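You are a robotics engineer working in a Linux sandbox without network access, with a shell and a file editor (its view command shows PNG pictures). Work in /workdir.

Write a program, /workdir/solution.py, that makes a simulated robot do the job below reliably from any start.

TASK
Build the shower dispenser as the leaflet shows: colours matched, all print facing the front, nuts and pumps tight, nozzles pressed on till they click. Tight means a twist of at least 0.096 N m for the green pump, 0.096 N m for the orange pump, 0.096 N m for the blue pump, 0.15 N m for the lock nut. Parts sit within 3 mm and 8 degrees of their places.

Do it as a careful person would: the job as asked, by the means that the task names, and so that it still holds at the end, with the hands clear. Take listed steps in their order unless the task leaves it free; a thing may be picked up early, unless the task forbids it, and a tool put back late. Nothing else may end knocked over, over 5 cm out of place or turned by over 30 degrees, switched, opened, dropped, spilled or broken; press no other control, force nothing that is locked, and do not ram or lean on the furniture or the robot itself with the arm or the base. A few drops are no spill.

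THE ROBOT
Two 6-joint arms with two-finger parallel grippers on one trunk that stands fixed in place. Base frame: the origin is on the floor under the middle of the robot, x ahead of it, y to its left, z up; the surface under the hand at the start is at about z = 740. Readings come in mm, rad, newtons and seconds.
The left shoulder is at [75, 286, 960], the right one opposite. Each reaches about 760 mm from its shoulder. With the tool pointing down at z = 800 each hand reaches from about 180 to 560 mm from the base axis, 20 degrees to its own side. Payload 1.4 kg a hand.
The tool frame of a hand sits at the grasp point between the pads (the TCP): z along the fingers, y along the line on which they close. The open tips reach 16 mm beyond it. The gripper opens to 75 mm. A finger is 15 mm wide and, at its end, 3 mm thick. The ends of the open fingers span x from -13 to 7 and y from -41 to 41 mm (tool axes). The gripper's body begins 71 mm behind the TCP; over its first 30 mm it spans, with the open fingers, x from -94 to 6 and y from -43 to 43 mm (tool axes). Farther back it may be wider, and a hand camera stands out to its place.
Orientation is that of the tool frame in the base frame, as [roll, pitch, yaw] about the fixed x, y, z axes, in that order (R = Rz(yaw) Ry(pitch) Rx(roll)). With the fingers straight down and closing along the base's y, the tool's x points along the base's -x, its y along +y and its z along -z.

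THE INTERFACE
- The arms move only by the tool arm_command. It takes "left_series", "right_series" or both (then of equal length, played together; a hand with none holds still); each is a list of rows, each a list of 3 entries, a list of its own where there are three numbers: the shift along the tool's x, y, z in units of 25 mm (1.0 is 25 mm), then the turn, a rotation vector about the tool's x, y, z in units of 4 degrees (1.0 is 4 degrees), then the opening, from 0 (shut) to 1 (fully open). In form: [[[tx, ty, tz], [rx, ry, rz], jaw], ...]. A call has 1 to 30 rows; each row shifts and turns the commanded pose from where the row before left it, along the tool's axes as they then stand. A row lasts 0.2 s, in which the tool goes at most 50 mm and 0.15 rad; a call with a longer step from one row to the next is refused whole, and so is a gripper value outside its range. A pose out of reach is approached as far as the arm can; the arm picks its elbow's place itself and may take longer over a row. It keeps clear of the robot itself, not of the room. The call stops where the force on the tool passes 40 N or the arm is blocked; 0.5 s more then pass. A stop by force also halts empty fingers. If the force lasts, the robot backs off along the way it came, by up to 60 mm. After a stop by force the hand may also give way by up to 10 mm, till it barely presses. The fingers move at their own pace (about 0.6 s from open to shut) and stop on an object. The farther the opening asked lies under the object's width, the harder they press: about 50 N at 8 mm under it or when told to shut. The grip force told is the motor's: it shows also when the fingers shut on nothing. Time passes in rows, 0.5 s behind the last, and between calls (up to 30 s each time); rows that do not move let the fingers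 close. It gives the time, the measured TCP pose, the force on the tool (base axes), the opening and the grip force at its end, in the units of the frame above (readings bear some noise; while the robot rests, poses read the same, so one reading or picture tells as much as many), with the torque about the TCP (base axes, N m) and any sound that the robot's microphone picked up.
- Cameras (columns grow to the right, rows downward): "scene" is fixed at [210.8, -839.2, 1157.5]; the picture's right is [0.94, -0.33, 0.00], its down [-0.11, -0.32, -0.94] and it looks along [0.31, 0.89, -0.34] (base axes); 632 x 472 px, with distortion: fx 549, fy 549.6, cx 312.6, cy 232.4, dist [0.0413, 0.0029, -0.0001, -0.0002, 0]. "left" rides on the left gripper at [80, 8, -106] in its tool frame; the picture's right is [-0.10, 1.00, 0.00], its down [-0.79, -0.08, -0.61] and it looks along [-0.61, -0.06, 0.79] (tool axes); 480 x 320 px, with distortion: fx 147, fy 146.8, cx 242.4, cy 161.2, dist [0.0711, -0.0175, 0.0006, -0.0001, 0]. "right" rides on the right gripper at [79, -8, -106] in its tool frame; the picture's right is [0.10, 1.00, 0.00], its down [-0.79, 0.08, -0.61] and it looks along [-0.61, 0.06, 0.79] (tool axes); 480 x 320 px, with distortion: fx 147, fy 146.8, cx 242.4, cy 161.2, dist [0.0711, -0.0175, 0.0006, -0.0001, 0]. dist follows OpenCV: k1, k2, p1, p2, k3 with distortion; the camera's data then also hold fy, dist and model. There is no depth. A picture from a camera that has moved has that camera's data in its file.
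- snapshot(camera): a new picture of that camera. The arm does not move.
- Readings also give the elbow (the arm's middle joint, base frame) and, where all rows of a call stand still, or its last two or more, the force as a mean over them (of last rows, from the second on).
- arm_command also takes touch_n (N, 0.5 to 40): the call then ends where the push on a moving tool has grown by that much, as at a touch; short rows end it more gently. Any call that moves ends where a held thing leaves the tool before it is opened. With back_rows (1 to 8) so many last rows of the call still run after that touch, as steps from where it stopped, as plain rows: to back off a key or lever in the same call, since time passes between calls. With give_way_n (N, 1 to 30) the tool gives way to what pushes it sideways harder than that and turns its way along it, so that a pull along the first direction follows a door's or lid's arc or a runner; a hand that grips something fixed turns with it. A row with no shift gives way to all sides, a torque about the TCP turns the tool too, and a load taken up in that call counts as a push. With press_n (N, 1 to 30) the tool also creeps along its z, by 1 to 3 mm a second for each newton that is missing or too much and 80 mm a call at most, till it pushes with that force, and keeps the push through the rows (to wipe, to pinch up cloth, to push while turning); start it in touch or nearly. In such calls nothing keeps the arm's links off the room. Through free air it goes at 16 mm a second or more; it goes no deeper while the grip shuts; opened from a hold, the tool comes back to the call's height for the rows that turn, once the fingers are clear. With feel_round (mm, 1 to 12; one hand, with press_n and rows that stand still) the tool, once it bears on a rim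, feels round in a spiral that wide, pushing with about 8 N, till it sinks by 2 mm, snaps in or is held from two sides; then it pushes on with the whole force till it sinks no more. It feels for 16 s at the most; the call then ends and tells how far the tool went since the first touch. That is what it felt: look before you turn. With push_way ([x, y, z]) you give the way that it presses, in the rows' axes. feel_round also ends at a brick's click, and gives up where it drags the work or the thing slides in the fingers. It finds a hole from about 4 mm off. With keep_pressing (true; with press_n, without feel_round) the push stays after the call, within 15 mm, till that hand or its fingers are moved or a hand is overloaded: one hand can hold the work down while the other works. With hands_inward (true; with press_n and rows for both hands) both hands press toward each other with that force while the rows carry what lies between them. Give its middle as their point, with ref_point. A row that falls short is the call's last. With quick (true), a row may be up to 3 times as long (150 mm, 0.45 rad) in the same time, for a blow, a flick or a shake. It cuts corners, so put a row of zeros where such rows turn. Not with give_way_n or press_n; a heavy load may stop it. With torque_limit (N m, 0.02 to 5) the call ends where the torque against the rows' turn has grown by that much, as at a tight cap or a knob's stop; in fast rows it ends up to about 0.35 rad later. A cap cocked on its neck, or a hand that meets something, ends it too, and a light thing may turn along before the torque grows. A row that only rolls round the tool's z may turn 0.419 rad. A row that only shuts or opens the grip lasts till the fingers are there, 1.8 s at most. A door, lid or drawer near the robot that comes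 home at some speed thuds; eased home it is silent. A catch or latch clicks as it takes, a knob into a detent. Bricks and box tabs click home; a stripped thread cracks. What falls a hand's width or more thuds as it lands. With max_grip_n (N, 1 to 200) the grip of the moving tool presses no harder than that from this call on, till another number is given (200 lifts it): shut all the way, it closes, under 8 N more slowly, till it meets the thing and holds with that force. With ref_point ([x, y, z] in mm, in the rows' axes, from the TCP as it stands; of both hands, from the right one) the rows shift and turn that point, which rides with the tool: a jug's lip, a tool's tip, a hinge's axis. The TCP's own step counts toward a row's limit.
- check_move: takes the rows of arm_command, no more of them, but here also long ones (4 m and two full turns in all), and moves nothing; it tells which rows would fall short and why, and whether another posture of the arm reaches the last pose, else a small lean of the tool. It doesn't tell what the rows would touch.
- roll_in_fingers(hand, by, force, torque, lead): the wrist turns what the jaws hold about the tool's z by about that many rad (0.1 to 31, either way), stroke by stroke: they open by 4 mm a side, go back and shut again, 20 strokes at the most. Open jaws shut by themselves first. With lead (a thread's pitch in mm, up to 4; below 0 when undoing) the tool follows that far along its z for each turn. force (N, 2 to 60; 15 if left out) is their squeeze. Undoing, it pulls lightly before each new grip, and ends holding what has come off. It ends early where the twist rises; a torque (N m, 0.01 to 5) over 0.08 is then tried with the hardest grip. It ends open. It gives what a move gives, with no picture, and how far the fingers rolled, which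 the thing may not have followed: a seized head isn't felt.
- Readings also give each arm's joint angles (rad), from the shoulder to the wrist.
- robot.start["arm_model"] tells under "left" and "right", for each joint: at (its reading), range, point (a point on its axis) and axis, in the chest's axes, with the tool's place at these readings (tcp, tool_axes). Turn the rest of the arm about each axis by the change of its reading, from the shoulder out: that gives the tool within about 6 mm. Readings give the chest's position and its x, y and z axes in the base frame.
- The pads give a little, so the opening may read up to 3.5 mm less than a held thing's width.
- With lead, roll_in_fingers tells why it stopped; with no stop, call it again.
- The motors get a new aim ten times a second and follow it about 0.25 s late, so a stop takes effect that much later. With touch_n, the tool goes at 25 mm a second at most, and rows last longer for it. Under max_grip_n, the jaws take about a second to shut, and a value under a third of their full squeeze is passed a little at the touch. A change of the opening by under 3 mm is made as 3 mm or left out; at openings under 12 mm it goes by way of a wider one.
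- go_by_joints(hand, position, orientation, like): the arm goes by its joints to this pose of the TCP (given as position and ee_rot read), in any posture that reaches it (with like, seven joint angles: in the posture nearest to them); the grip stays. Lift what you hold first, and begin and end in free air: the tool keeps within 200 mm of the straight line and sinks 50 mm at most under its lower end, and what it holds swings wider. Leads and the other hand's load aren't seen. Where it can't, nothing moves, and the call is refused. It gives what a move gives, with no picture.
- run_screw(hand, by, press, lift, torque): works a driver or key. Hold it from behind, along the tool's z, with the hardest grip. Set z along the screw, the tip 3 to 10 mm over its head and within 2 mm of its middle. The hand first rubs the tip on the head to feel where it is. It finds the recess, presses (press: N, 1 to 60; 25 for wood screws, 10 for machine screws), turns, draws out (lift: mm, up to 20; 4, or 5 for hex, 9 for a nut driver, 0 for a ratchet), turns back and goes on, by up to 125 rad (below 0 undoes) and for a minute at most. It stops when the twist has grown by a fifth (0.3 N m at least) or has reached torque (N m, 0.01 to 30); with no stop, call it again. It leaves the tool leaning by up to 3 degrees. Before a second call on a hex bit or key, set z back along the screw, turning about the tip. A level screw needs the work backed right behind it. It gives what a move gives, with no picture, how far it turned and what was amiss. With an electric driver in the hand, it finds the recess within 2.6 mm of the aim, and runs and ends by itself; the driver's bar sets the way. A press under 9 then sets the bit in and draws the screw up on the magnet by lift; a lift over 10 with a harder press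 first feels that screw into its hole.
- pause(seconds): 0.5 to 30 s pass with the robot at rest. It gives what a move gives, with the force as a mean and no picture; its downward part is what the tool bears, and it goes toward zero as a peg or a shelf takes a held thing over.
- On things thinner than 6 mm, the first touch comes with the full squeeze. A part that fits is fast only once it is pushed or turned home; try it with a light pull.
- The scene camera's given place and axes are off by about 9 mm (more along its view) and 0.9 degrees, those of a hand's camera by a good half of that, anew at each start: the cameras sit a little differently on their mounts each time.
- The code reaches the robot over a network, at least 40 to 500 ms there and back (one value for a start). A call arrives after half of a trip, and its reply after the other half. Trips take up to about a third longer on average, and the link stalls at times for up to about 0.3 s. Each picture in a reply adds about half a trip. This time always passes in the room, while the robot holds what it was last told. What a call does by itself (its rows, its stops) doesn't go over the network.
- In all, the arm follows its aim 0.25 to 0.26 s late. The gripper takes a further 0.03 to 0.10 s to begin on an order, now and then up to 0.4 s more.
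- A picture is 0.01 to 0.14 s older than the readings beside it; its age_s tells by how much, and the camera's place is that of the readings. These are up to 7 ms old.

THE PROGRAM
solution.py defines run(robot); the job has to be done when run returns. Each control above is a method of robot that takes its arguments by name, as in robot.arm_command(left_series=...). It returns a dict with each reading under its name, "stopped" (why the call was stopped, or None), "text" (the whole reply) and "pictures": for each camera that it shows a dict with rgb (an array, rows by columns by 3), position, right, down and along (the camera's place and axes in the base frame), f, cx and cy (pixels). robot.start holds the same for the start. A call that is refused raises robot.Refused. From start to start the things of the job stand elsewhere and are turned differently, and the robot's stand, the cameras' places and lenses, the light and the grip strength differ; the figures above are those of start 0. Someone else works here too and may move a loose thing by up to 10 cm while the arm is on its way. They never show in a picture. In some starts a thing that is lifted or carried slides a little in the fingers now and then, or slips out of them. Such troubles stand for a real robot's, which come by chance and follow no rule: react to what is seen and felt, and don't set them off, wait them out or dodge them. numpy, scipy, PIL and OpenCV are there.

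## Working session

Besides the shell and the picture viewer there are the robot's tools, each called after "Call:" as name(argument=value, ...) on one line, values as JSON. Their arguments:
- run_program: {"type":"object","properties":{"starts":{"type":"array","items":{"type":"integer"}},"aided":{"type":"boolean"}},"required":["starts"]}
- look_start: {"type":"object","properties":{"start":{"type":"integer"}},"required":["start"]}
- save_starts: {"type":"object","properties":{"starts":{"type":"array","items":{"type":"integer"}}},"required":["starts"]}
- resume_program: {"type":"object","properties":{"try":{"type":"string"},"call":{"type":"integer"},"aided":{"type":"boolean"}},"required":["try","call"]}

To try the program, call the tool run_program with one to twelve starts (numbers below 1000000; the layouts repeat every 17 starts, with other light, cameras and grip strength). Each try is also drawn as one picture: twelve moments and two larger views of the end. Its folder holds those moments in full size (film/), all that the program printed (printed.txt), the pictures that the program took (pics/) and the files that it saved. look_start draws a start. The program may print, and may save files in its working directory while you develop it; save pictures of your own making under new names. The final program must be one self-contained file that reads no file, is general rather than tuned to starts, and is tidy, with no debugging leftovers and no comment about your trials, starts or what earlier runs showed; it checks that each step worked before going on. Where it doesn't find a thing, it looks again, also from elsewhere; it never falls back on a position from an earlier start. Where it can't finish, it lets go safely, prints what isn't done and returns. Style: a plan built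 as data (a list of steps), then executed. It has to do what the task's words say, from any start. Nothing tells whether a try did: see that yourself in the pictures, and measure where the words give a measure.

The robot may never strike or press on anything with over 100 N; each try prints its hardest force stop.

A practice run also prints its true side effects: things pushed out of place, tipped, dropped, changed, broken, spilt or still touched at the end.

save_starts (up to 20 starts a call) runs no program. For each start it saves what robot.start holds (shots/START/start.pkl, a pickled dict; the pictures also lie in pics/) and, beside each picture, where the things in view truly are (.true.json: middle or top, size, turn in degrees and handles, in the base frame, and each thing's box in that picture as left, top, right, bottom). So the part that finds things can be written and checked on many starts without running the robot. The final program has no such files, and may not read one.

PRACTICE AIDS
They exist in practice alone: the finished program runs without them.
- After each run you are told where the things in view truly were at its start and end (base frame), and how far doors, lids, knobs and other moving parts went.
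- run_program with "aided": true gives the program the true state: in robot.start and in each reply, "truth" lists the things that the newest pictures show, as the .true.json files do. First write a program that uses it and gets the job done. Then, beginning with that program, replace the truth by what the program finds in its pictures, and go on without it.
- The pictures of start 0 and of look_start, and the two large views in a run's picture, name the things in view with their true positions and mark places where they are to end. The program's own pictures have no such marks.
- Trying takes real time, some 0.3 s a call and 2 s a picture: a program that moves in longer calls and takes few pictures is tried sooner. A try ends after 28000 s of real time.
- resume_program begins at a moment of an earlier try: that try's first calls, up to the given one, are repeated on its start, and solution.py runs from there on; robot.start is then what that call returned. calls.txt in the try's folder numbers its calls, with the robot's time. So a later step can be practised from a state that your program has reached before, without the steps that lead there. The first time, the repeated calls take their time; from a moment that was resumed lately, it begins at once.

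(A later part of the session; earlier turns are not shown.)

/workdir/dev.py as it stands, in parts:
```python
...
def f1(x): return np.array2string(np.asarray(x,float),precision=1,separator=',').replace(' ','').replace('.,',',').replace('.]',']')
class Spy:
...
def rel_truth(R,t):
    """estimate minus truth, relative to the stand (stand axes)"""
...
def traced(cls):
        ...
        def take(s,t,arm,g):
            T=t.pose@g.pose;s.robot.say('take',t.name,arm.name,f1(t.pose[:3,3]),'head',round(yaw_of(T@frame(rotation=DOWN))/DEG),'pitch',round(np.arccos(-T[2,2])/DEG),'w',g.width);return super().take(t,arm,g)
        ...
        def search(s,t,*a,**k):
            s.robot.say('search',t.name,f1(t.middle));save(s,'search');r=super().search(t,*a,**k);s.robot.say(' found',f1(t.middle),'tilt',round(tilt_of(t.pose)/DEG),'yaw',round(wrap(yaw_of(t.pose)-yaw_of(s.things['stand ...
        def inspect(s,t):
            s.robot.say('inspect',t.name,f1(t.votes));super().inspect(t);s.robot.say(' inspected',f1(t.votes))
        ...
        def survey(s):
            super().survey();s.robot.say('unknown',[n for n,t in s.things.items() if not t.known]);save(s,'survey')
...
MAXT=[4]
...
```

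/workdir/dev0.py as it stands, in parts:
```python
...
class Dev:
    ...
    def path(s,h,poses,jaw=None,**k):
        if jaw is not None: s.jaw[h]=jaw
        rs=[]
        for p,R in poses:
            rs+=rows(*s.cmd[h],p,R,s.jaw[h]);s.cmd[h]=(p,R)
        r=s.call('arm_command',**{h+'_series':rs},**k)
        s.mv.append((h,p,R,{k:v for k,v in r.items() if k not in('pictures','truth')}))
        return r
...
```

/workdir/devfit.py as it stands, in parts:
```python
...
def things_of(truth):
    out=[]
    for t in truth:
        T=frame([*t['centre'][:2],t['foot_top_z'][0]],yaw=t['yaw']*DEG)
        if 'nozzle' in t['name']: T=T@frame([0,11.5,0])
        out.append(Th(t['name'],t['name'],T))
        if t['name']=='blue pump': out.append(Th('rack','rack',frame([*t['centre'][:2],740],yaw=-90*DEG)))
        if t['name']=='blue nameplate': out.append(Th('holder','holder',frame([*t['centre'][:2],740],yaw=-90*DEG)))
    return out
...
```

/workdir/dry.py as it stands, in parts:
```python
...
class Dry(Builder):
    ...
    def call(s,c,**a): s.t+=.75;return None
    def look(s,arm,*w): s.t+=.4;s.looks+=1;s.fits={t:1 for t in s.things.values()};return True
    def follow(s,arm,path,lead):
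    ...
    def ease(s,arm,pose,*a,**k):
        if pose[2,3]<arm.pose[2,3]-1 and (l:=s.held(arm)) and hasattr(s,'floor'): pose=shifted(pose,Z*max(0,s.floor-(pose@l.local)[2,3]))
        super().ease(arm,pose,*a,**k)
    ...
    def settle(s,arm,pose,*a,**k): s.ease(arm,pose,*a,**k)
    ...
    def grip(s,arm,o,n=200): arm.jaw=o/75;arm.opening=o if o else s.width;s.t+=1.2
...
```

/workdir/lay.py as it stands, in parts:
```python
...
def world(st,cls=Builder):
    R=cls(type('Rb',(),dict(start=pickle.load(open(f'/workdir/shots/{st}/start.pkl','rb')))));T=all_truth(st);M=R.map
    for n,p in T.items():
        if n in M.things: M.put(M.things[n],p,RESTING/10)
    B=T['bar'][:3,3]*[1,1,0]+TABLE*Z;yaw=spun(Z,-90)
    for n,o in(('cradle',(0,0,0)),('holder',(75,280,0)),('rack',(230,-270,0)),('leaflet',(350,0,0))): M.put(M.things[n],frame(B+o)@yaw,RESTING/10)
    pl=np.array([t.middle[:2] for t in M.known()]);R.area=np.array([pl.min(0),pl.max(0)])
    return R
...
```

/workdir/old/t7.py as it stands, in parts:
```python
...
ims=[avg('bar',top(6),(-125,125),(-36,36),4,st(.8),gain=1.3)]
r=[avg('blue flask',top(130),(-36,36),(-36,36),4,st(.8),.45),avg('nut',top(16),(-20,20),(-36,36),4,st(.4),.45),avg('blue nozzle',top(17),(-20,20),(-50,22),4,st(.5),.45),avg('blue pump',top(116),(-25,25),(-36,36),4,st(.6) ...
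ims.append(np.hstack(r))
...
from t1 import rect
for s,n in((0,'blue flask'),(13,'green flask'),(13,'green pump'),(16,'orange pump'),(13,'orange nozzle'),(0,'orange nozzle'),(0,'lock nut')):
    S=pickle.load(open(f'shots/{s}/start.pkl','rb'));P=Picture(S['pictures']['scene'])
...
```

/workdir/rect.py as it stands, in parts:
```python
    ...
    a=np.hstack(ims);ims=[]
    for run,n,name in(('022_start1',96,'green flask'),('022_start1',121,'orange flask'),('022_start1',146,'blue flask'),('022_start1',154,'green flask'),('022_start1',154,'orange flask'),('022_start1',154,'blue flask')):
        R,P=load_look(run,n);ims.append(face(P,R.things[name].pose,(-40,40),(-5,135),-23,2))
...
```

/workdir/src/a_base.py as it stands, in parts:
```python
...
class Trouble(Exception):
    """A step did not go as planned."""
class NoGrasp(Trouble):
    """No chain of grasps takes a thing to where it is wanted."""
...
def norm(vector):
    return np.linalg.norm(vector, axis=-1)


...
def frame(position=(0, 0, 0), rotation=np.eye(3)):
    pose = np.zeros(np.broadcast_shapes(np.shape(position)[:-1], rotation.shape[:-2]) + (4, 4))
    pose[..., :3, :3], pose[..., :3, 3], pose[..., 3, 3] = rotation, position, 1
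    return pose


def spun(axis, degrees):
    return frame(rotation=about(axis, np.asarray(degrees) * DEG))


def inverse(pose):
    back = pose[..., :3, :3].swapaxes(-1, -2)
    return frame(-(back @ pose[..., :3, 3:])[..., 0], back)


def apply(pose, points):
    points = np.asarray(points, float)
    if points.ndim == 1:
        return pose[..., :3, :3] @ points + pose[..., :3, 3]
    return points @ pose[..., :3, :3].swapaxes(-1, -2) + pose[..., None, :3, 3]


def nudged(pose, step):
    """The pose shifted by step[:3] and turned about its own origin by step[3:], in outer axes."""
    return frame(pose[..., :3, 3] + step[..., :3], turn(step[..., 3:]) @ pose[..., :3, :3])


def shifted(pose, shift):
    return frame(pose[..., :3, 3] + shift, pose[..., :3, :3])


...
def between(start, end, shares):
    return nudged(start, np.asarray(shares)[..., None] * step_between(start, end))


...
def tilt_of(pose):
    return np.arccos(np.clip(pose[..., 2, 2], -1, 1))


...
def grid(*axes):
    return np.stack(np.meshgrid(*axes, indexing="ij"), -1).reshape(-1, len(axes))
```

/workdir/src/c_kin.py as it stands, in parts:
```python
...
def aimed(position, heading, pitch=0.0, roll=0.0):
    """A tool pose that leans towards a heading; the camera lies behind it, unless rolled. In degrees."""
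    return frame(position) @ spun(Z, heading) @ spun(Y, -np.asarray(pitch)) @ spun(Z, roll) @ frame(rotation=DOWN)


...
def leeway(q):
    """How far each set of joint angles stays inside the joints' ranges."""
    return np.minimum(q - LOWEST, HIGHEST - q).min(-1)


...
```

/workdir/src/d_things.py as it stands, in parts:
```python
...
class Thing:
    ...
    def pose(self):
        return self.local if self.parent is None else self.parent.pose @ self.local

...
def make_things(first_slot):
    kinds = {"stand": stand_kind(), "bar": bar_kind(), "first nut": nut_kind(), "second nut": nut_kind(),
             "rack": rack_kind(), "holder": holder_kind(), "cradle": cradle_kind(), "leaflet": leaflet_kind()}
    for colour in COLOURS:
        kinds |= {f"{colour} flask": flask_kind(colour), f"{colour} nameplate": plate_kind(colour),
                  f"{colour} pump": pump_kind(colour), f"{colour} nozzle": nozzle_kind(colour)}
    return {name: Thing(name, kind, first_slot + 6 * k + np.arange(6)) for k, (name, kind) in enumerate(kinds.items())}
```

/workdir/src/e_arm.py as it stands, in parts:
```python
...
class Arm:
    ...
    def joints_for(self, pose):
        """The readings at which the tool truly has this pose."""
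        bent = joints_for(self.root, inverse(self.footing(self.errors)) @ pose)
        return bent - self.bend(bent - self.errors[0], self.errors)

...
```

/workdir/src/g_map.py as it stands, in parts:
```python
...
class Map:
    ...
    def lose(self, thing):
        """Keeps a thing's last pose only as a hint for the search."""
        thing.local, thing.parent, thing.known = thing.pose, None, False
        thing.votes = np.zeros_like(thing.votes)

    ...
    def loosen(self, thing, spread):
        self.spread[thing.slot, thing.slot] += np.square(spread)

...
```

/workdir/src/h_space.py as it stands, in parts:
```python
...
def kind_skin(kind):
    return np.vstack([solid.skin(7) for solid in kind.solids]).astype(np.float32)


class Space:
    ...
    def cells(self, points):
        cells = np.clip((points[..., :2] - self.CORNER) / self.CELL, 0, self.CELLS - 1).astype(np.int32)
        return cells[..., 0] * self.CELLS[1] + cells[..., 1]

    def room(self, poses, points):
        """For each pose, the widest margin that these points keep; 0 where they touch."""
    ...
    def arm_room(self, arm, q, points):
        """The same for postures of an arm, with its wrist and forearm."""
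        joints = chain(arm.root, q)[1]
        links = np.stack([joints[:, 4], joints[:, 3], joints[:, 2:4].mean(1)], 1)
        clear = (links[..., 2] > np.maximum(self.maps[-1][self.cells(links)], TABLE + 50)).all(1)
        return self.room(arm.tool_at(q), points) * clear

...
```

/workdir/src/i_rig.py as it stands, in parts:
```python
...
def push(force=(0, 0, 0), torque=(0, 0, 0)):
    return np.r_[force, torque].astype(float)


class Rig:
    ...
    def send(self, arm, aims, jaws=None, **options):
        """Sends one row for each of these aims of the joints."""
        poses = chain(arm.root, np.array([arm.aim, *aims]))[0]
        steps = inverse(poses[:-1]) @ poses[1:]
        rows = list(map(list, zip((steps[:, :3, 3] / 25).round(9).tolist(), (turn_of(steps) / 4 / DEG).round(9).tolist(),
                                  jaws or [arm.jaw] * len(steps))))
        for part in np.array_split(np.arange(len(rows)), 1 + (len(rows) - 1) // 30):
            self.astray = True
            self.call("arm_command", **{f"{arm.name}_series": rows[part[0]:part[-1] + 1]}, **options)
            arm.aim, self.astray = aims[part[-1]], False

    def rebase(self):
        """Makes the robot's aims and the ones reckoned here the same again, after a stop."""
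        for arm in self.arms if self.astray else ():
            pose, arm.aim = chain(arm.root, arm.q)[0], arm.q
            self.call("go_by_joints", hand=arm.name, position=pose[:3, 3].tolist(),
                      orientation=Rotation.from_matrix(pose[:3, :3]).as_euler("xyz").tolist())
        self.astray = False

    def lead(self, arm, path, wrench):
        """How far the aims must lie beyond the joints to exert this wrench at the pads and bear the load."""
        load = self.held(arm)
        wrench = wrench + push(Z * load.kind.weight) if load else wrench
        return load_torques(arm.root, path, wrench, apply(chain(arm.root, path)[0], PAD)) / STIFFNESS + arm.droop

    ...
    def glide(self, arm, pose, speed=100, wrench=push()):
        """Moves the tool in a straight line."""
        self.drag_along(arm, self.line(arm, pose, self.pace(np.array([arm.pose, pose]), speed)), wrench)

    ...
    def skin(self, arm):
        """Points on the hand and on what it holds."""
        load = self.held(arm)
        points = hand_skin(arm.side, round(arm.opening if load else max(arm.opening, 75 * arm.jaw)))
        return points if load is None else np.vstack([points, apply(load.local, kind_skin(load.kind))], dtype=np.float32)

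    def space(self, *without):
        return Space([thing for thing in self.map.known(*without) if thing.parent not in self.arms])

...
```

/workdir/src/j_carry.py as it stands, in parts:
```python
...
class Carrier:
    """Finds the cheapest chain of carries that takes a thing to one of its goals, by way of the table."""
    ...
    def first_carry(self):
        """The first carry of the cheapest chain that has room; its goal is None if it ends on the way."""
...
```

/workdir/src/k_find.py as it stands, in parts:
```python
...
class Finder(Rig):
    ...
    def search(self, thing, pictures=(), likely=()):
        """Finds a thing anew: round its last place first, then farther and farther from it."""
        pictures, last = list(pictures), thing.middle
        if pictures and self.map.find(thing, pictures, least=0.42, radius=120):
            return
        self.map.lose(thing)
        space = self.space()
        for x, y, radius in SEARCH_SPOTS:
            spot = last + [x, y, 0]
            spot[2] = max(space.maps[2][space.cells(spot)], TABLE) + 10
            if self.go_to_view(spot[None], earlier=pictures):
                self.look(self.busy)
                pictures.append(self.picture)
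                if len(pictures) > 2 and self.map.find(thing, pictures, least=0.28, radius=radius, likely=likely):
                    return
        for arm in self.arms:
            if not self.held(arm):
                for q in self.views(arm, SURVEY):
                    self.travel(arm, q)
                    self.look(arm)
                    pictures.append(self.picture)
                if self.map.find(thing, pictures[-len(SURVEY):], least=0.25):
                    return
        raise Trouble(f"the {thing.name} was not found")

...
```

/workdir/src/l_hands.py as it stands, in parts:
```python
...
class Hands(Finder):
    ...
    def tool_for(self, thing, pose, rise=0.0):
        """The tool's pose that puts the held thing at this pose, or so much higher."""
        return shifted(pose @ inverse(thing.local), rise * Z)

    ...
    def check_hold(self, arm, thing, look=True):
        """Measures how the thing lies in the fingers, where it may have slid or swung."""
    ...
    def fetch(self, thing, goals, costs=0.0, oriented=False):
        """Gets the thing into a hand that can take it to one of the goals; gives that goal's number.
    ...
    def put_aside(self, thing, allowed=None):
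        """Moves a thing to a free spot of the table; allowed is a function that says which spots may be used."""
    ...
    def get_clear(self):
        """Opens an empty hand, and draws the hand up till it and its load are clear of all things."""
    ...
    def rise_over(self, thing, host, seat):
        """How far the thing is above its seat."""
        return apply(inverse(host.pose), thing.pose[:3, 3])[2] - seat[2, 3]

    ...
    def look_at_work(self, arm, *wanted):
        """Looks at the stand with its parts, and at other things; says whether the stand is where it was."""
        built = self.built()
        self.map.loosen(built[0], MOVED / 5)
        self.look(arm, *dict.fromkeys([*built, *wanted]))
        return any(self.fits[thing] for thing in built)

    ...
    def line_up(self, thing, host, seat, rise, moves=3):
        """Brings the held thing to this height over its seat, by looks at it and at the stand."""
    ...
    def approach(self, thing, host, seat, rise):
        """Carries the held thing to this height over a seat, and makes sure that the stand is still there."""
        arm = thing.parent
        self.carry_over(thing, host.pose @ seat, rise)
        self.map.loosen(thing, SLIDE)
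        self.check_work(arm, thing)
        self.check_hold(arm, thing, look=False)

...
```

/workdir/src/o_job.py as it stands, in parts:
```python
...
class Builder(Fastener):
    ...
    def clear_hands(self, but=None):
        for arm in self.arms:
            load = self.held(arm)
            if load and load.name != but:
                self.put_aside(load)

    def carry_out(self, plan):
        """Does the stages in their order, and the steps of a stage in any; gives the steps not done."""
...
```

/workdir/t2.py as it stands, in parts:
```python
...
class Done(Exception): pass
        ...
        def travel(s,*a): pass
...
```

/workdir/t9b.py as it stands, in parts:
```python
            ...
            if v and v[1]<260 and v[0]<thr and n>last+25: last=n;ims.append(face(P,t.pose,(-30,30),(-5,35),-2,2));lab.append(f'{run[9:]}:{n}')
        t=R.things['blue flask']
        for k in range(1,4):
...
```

```bash
cd /workdir; cat > x24.py <<'E'
from dev import *
NONE=np.zeros((0,4,4))
def feel(s,arm,poses,down,tremble=1.5,comp=0):
    n=len(poses);path=arm.joints_for(poses);w=np.outer(np.minimum(np.arange(1,n+1)/2,1)*down,push(-Z))
    t=(-1.)**np.arange(n)*tremble;t[-1]=0;rates=np.diff(np.vstack([path[0],path]),axis=0)
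    s.follow(arm,path,s.lead(arm,path,w)+np.outer(t,FRICTION)+comp*FRICTION*np.tanh(rates/.0005))
def spiral(goal,r,wig,n=29,per=7.3,z=0):
    k=np.arange(n);rad=r*np.interp(k,[0,n*.75,n-3,n-1],[.25,1,1,0]);a=k*2*np.pi/per
    return nudged(goal,np.c_[rad*np.cos(a),rad*np.sin(a),z+0*k,0*k,0*k,wig*DEG*np.sin(k*2*np.pi/11.7)])
def trial(R,t,host,seat,depth,v,off,wig):
    arm=t.parent;say=R.robot.say;rise=lambda:round(R.rise_over(t,host,seat)-depth,1);t0=R.robot.t
    aim=frame(off)@seat
    if v==5: aim=frame([-1.5,0,2.6])@aim@spun(Y,-6)
    R.settle(arm,R.tool_for(t,host.pose@aim,depth+5),speed=70);R.line_up(t,host,aim,depth+5,moves=1)
    goal=shifted(host.pose@aim,(depth-1.5)*Z);inv=inverse(t.local);r=[]
    R.ease(arm,goal@inv,speed=25);r.append(rise());t1=R.robot.t
    if v==0:
        R.astray=True
        try: R.call('arm_command',**{arm.name+'_series':[[[0,0,0],[0,0,0],0.0]]*2},press_n=4,feel_round=4,push_way=(-arm.pose[2,:3]).tolist())
        except Trouble as e: say('  felt',e)
        r.append(rise());R.rebase()
    if v==1: feel(R,arm,spiral(goal,3,wig)@inv,.7)
    if v==2: feel(R,arm,spiral(goal,5.5,wig*1.5)@inv,2)
    if v==3: feel(R,arm,spiral(goal,3.5,wig)@inv,.7,0,1)
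    if v==4: feel(R,arm,spiral(goal,3,wig,per=10.7,z=np.tile([2,2,-3,-3],8)[:29])@inv,0,0,1)
    if v==5:
        ys=np.r_[0,1,2,3,3,1.5,0,-1.5,-3,-3,-1.5,0,0];feel(R,arm,shifted(goal,np.outer(ys,host.pose[:3,1]))@inv,.7);r.append(rise())
        end=shifted(host.pose@frame(off*[1,0,0]+[-1,0,0])@seat,(depth-3)*Z)
        feel(R,arm,np.concatenate([between(goal,end,np.linspace(0,1,6)),spiral(end,2,0,10)])@inv,1)
    r.append(rise());t2=R.robot.t
    if v: feel(R,arm,np.array([shifted(host.pose@aim if v<5 else host.pose@seat,(depth-2)*Z)@inv]*5),2.5);r.append(rise())
    side=''
    if 'nut' in t.name:
        ps=[]
        for sg in(1,-1): feel(R,arm,np.array([shifted(goal,sg*5*host.pose[:3,1])@inv]*5),1);ps.append(apply(inverse(host.pose),t.pose[:3,3])[1])
        side=f'side {ps[0]-ps[1]:.1f} {rise()}'
    R.map.loosen(t,SLIDE);R.look_at_work(arm,t)
    say('TRIAL',v,f1(off[:2]),f1(r),side,f'{t2-t1:.0f}s',rel_truth(R,t))
    R.glide(arm,R.tool_for(t,t.pose,depth+7-R.rise_over(t,host,seat)),speed=50)
def trials(R,part,vs,n,seed,rim=0,wig=0):
    rng=np.random.default_rng(seed);step=[s for st in PLAN for s in st if s.part==part][0];t,host=R.things[part],R.things[step.host];ent=shifted(step.seats,step.entry*Z);ready=False;bad=0
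    for i in range(n):
        try:
            if not ready:
                R.get_clear();e=ent[R.fetch(t,lambda:host.pose@ent)];d=step.rims[0]-step.entry;R.approach(t,host,frame(-step.peek*Y)@e,d+16);R.settle(t.parent,R.tool_for(t,host.pose@e,d+12));ready=True
            a=rng.uniform(0,6.28);off=np.array([np.cos(a),np.sin(a),0])*(1.0,2.0)[i//len(vs)%2]
            trial(R,t,host,e,rim or d,vs[(i+seed)%len(vs)],off,wig)
        except Trouble as ex:
            R.robot.say('TROUBLE',ex);ready=False;bad+=1
            if bad>4: return
    R.get_clear();R.put_aside(t)
def touch(R):
    arm=R.arms[0];arm.jaw=50/75;R.grip(arm,50);skin=R.skin(arm);sp=R.space()
    for p in(0,-30,-36,-42,-50,48,54,60,68):
        g=grid(np.arange(330,600,20),np.arange(150,520,20),[TABLE],range(-60,91,30));tools=aimed(g[:,:3],g[:,3],p)
        tools=shifted(tools,np.outer(TABLE+6-apply(tools,skin)[...,2].min(1),Z));q=arm.joints_for(tools);ok=leeway(q)>.25;ok[ok]=sp.arm_room(arm,q[ok],skin)>=16
        if not ok.any(): R.robot.say('TOUCH none',p);continue
        T=tools[ok][norm(q[ok]-HOME).argmin()];R.travel(arm,arm.joints_for(shifted(T,25*Z)));R.look(arm);R.settle(arm,T);out=[]
        for d in range(8,72,7):
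            want=shifted(T,-d*Z);R.ease(arm,want);P=arm.pose;miss=P[2,3]-want[2,3]
            if miss>7:
                R.look(arm);P=arm.pose;break
        R.robot.say('TOUCH',p,f'pitch {np.arccos(-P[2,2])/DEG:.1f} miss {miss:.1f} model low {apply(P,skin)[:,2].min()-TABLE:.1f} tips,body,cam',f1(apply(P,[[7,0,16],[-4,0,16],[-94,0,-46],[-94,0,-71],[88,0,-120]])[:,2]-TABLE))
        R.glide(arm,shifted(arm.pose,50*Z))
def tumble(R,name,rng,over=False):
    t=R.things[name];say=R.robot.say
    for _ in range(4):
        if not t.known: R.search(t)
        c=Carrier(R.arms,R.space(t),t,t.pose[None],NONE).first_carry()
        if c is None: raise NoGrasp('cannot take '+name)
        R.take(t,c.arm,c.grasp)
        if t.parent: break
    else: raise Trouble('not taken')
    arm=t.parent;sp=R.space(t);n=3000;S=R.things['stand']
    at=apply(S.pose,rng.uniform((-110,-40,0),(110,20,0),(n,3))) if over else rng.uniform((330,-200,TABLE),(480,200,TABLE),(n,3))
    tools=aimed(at+np.outer(rng.uniform(50,260 if over else 130,n),Z),rng.uniform(-90,90,n),rng.uniform(*((0,50) if over else (-30,75)),n));q=arm.joints_for(tools);ok=leeway(q)>.1
    mid=apply(tools@t.local,t.kind.middle)
    if not over: ok&=sp.maps[-1][sp.cells(mid)]<TABLE
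    else: ok&=sp.room(shifted(tools@t.local,-25*Z),kind_skin(t.kind))<1
    ok[ok]=sp.arm_room(arm,q[ok],R.skin(arm))>=10
    R.travel(arm,q[ok][0]);R.check_hold(arm,t);say('DROP',name,f1(t.middle),'tilt',round(tilt_of(t.pose)/DEG));R.map.lose(t);R.grip(arm,arm.opening+14);R.get_clear();R.search(t)
    if t.kind.sign: R.inspect(t)
    say('FOUND',name,f1(t.middle),'tilt',round(tilt_of(t.pose)/DEG),f1(t.votes),rel_truth(R,t))
def tumbles(R,names,seed,over=False,until=560):
    rng=np.random.default_rng(seed);dead=set()
    for name in names:
        if R.robot.t>until: return
        if name in dead: continue
        try: R.get_clear();R.clear_hands();tumble(R,name,rng,over)
        except Trouble as e:
            R.robot.say('TROUBLE',name,e)
            if isinstance(e,NoGrasp) or 'not found' in str(e): dead.add(name);R.things[name].known=True
def every(kind,n): return [f'{c} {kind}' for c in COLOURS]*n
def run(robot):
    k=(int(os.getcwd().split('start')[-1])-86)//17;MAXT[0]=99;R=traced(Builder)(Spy(robot))
    try:
        R.survey()
        if k<4:
            name=COLOURS[k%3]+' nameplate';kd=R.things[name].kind;kd.grasps=[g for g in kd.grasps if g.width>10 and 49<np.arccos(-g.pose[2,2])/DEG<56]
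            trials(R,name,[0,1,2,3,4,5],24,k,wig=1.2)
        elif k<6: R.carry_out(PLAN[1:2]);trials(R,'bar',[0,1,2,3,4],17,k,rim=17.6,wig=.8)
        elif k<8: trials(R,'first nut',[0,1,2,3,4],20,k)
        elif k==8: touch(R);tumbles(R,every('nameplate',3),k)
        elif k==9: tumbles(R,['first nut','green nozzle','second nut','orange nozzle','blue nozzle']*4,k)
        elif k==10: tumbles(R,['green flask','green pump','orange flask','orange pump','blue pump','bar','blue flask']*3,k)
        else: R.carry_out(PLAN[1:2]);tumbles(R,every('nameplate',1),k,True);R.carry_out(PLAN[3:4]);tumbles(R,['first nut','green nozzle','green pump','second nut','orange nozzle','blue pump','blue nozzle'],k,True)
    except Exception: traceback.print_exc(file=R.robot.log);print('crash')
    R.robot.say('END')
E
echo "import sys; sys.path.insert(0,'/workdir'); from x24 import run" > solution.py
cat > t9.py <<'E'
from dry import *
import x24
class Sp: 
    t=0;truth=None
    def say(s,*a): print(*a)
def mk():
    R=world(1,Dry);R.log=[];R.ghosts=[];R.astray=False;R.robot=Sp()
    for a in R.arms: a.q=a.aim=a.resting
    for t in R.things.values(): t.votes[0]=2
    return R
R=mk();x24.trials(R,'green nameplate',[0,1,2,3,4,5],6,0,wig=1);x24.trials(R,'first nut',[0,1],2,0);R=mk();x24.touch(R)
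R.search=lambda t:(setattr(t,'known',True),setattr(t,'local',frame((380,200,TABLE))));R.inspect=lambda t:0
x24.tumbles(R,['first nut','green pump','green flask'],0);x24.tumbles(R,['green nozzle'],0,True);print(R.log[-20:])
R=mk();t=R.things['blue flask'];t.votes[:]=0;R.is_there=lambda a,t:print('view',a.name,f1(a.pose[:3,3]),f1(t.middle));t0=time.time();R.inspect(t);print(time.time()-t0)
E
python3 t9.py 2>&1 | cut -c1-170
```

```text
TRIAL 0 [-0.7,-0.8] [-1.5,-1.5,-1.5]  0s 
TRIAL 1 [-0.1,1] [-1.5,-1.5,-2]  0s 
TRIAL 2 [1,0.3] [-1.5,-1.5,-2]  0s 
TRIAL 3 [1,0.1] [-1.5,-1.5,-2]  0s 
TRIAL 4 [0.4,-0.9] [-1.5,0.5,-2]  0s 
TRIAL 5 [0.9,-0.5] [1.1,1.1,-3,-2]  0s 
TRIAL 0 [-0.7,-0.8] [-1.5,-1.5,-1.5] side 10.0 -1.5 0s 
TRIAL 1 [-0.1,1] [-1.5,-1.5,-2] side 10.0 -1.5 0s 
TOUCH 0 pitch 0.0 miss -0.0 model low -65.0 tips,body,cam [-65,-65,-3,22,71]
TOUCH -30 pitch 30.0 miss 0.0 model low -65.0 tips,body,cam [-59.5,-65,-56.3,-34.7,98.8]
TOUCH -36 pitch 36.0 miss 0.0 model low -65.0 tips,body,cam [-55.8,-62.3,-65,-44.8,101.8]
TOUCH -42 pitch 42.0 miss 0.0 model low -65.0 tips,body,cam [-43.5,-50.9,-65,-46.4,111.8]
TOUCH -50 pitch 50.0 miss -0.0 model low -65.0 tips,body,cam [-27.5,-35.9,-65,-48.9,122]
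TOUCH 48 pitch 48.0 miss -0.1 model low -65.1 tips,body,cam [-65.1,-56.9,51.5,68.2,-34.2]
TOUCH 54 pitch 54.0 miss -0.0 model low -65.0 tips,body,cam [-62.7,-53.8,55.5,70.2,-48.3]
TOUCH 60 pitch 60.0 miss -0.0 model low -65.0 tips,body,cam [-46.5,-37,72,84.5,-48.6]
TOUCH 68 pitch 68.0 miss -0.0 model low -65.0 tips,body,cam [-25.3,-15.1,91.6,101,-49.4]
DROP first nut [430.8,86.1,859.3] tilt 48
FOUND first nut [380,200,748] tilt 0 [0,0] 
DROP green pump [491.2,156.8,808.9] tilt 37
FOUND green pump [380,200,807] tilt 0 [0] 
DROP green flask [504.3,121,812.5] tilt 46
FOUND green flask [380,200,805] tilt 0 [0,0,0,0] 
DROP green nozzle [405.2,-152.8,788.7] tilt 16
FOUND green nozzle [380,188.3,748.9] tilt 0 [0] 
['fnut:R10', 'gpum:R30', 'gfla:R25', 'gnoz:R10']
view left [568,83.3,844] [527,4,805]
view left [460.2,-70.1,845.4] [527,4,805]
view right [578.6,-115.2,867.6] [527,4,805]
1.5609416961669922
```

```bash
cd /workdir; cat solution.py; cat x24.py; wc -l src/*.py
```

```text
import sys; sys.path.insert(0,'/workdir'); from x24 import run
from dev import *
NONE=np.zeros((0,4,4))
def feel(s,arm,poses,down,tremble=1.5,comp=0):
    n=len(poses);path=arm.joints_for(poses);w=np.outer(np.minimum(np.arange(1,n+1)/2,1)*down,push(-Z))
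    t=(-1.)**np.arange(n)*tremble;t[-1]=0;rates=np.diff(np.vstack([path[0],path]),axis=0)
    s.follow(arm,path,s.lead(arm,path,w)+np.outer(t,FRICTION)+comp*FRICTION*np.tanh(rates/.0005))
def spiral(goal,r,wig,n=29,per=7.3,z=0):
    k=np.arange(n);rad=r*np.interp(k,[0,n*.75,n-3,n-1],[.25,1,1,0]);a=k*2*np.pi/per
    return nudged(goal,np.c_[rad*np.cos(a),rad*np.sin(a),z+0*k,0*k,0*k,wig*DEG*np.sin(k*2*np.pi/11.7)])
def trial(R,t,host,seat,depth,v,off,wig):
    arm=t.parent;say=R.robot.say;rise=lambda:round(R.rise_over(t,host,seat)-depth,1);t0=R.robot.t
    aim=frame(off)@seat
    if v==5: aim=frame([-1.5,0,2.6])@aim@spun(Y,-6)
    R.settle(arm,R.tool_for(t,host.pose@aim,depth+5),speed=70);R.line_up(t,host,aim,depth+5,moves=1)
    goal=shifted(host.pose@aim,(depth-1.5)*Z);inv=inverse(t.local);r=[]
    R.ease(arm,goal@inv,speed=25);r.append(rise());t1=R.robot.t
    if v==0:
        R.astray=True
        try: R.call('arm_command',**{arm.name+'_series':[[[0,0,0],[0,0,0],0.0]]*2},press_n=4,feel_round=4,push_way=(-arm.pose[2,:3]).tolist())
        except Trouble as e: say('  felt',e)
        r.append(rise());R.rebase()
    if v==1: feel(R,arm,spiral(goal,3,wig)@inv,.7)
    if v==2: feel(R,arm,spiral(goal,5.5,wig*1.5)@inv,2)
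    if v==3: feel(R,arm,spiral(goal,3.5,wig)@inv,.7,0,1)
    if v==4: feel(R,arm,spiral(goal,3,wig,per=10.7,z=np.tile([2,2,-3,-3],8)[:29])@inv,0,0,1)
    if v==5:
        ys=np.r_[0,1,2,3,3,1.5,0,-1.5,-3,-3,-1.5,0,0];feel(R,arm,shifted(goal,np.outer(ys,host.pose[:3,1]))@inv,.7);r.append(rise())
        end=shifted(host.pose@frame(off*[1,0,0]+[-1,0,0])@seat,(depth-3)*Z)
        feel(R,arm,np.concatenate([between(goal,end,np.linspace(0,1,6)),spiral(end,2,0,10)])@inv,1)
    r.append(rise());t2=R.robot.t
    if v: feel(R,arm,np.array([shifted(host.pose@aim if v<5 else host.pose@seat,(depth-2)*Z)@inv]*5),2.5);r.append(rise())
    side=''
    if 'nut' in t.name:
        ps=[]
        for sg in(1,-1): feel(R,arm,np.array([shifted(goal,sg*5*host.pose[:3,1])@inv]*5),1);ps.append(apply(inverse(host.pose),t.pose[:3,3])[1])
        side=f'side {ps[0]-ps[1]:.1f} {rise()}'
    R.map.loosen(t,SLIDE);R.look_at_work(arm,t)
    say('TRIAL',v,f1(off[:2]),f1(r),side,f'{t2-t1:.0f}s',rel_truth(R,t))
    R.glide(arm,R.tool_for(t,t.pose,depth+7-R.rise_over(t,host,seat)),speed=50)
def trials(R,part,vs,n,seed,rim=0,wig=0):
    rng=np.random.default_rng(seed);step=[s for st in PLAN for s in st if s.part==part][0];t,host=R.things[part],R.things[step.host];ent=shifted(step.seats,step.entry*Z);ready=False;bad=0
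    for i in range(n):
        try:
            if not ready:
                R.get_clear();e=ent[R.fetch(t,lambda:host.pose@ent)];d=step.rims[0]-step.entry;R.approach(t,host,frame(-step.peek*Y)@e,d+16);R.settle(t.parent,R.tool_for(t,host.pose@e,d+12));ready=True
            a=rng.uniform(0,6.28);off=np.array([np.cos(a),np.sin(a),0])*(1.0,2.0)[i//len(vs)%2]
            trial(R,t,host,e,rim or d,vs[(i+seed)%len(vs)],off,wig)
        except Trouble as ex:
            R.robot.say('TROUBLE',ex);ready=False;bad+=1
            if bad>4: return
    R.get_clear();R.put_aside(t)
def touch(R):
    arm=R.arms[0];arm.jaw=50/75;R.grip(arm,50);skin=R.skin(arm);sp=R.space()
    for p in(0,-30,-36,-42,-50,48,54,60,68):
        g=grid(np.arange(330,600,20),np.arange(150,520,20),[TABLE],range(-60,91,30));tools=aimed(g[:,:3],g[:,3],p)
        tools=shifted(tools,np.outer(TABLE+6-apply(tools,skin)[...,2].min(1),Z));q=arm.joints_for(tools);ok=leeway(q)>.25;ok[ok]=sp.arm_room(arm,q[ok],skin)>=16
        if not ok.any(): R.robot.say('TOUCH none',p);continue
        T=tools[ok][norm(q[ok]-HOME).argmin()];R.travel(arm,arm.joints_for(shifted(T,25*Z)));R.look(arm);R.settle(arm,T);out=[]
        for d in range(8,72,7):
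            want=shifted(T,-d*Z);R.ease(arm,want);P=arm.pose;miss=P[2,3]-want[2,3]
            if miss>7:
                R.look(arm);P=arm.pose;break
        R.robot.say('TOUCH',p,f'pitch {np.arccos(-P[2,2])/DEG:.1f} miss {miss:.1f} model low {apply(P,skin)[:,2].min()-TABLE:.1f} tips,body,cam',f1(apply(P,[[7,0,16],[-4,0,16],[-94,0,-46],[-94,0,-71],[88,0,-120]])[:,2]-TABLE))
        R.glide(arm,shifted(arm.pose,50*Z))
def tumble(R,name,rng,over=False):
    t=R.things[name];say=R.robot.say
    for _ in range(4):
        if not t.known: R.search(t)
        c=Carrier(R.arms,R.space(t),t,t.pose[None],NONE).first_carry()
        if c is None: raise NoGrasp('cannot take '+name)
        R.take(t,c.arm,c.grasp)
        if t.parent: break
    else: raise Trouble('not taken')
    arm=t.parent;sp=R.space(t);n=3000;S=R.things['stand']
    at=apply(S.pose,rng.uniform((-110,-40,0),(110,20,0),(n,3))) if over else rng.uniform((330,-200,TABLE),(480,200,TABLE),(n,3))
    tools=aimed(at+np.outer(rng.uniform(50,260 if over else 130,n),Z),rng.uniform(-90,90,n),rng.uniform(*((0,50) if over else (-30,75)),n));q=arm.joints_for(tools);ok=leeway(q)>.1
    mid=apply(tools@t.local,t.kind.middle)
    if not over: ok&=sp.maps[-1][sp.cells(mid)]<TABLE
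    else: ok&=sp.room(shifted(tools@t.local,-25*Z),kind_skin(t.kind))<1
    ok[ok]=sp.arm_room(arm,q[ok],R.skin(arm))>=10
    R.travel(arm,q[ok][0]);R.check_hold(arm,t);say('DROP',name,f1(t.middle),'tilt',round(tilt_of(t.pose)/DEG));R.map.lose(t);R.grip(arm,arm.opening+14);R.get_clear();R.search(t)
    if t.kind.sign: R.inspect(t)
    say('FOUND',name,f1(t.middle),'tilt',round(tilt_of(t.pose)/DEG),f1(t.votes),rel_truth(R,t))
def tumbles(R,names,seed,over=False,until=560):
    rng=np.random.default_rng(seed);dead=set()
    for name in names:
        if R.robot.t>until: return
        if name in dead: continue
        try: R.get_clear();R.clear_hands();tumble(R,name,rng,over)
        except Trouble as e:
            R.robot.say('TROUBLE',name,e)
            if isinstance(e,NoGrasp) or 'not found' in str(e): dead.add(name);R.things[name].known=True
def every(kind,n): return [f'{c} {kind}' for c in COLOURS]*n
def run(robot):
    k=(int(os.getcwd().split('start')[-1])-86)//17;MAXT[0]=99;R=traced(Builder)(Spy(robot))
    try:
        R.survey()
        if k<4:
            name=COLOURS[k%3]+' nameplate';kd=R.things[name].kind;kd.grasps=[g for g in kd.grasps if g.width>10 and 49<np.arccos(-g.pose[2,2])/DEG<56]
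            trials(R,name,[0,1,2,3,4,5],24,k,wig=1.2)
        elif k<6: R.carry_out(PLAN[1:2]);trials(R,'bar',[0,1,2,3,4],17,k,rim=17.6,wig=.8)
        elif k<8: trials(R,'first nut',[0,1,2,3,4],20,k)
        elif k==8: touch(R);tumbles(R,every('nameplate',3),k)
        elif k==9: tumbles(R,['first nut','green nozzle','second nut','orange nozzle','blue nozzle']*4,k)
        elif k==10: tumbles(R,['green flask','green pump','orange flask','orange pump','blue pump','bar','blue flask']*3,k)
        else: R.carry_out(PLAN[1:2]);tumbles(R,every('nameplate',1),k,True);R.carry_out(PLAN[3:4]);tumbles(R,['first nut','green nozzle','green pump','second nut','orange nozzle','blue pump','blue nozzle'],k,True)
    except Exception: traceback.print_exc(file=R.robot.log);print('crash')
    R.robot.say('END')
   117 src/a_base.py
   134 src/b_shape.py
    73 src/c_kin.py
   239 src/d_things.py
    71 src/e_arm.py
   174 src/f_picture.py
   314 src/g_map.py
    96 src/h_space.py
   159 src/i_rig.py
   106 src/j_carry.py
   135 src/k_find.py
   221 src/l_hands.py
   127 src/m_slide.py
    83 src/n_screw.py
   113 src/o_job.py
  2162 total
```

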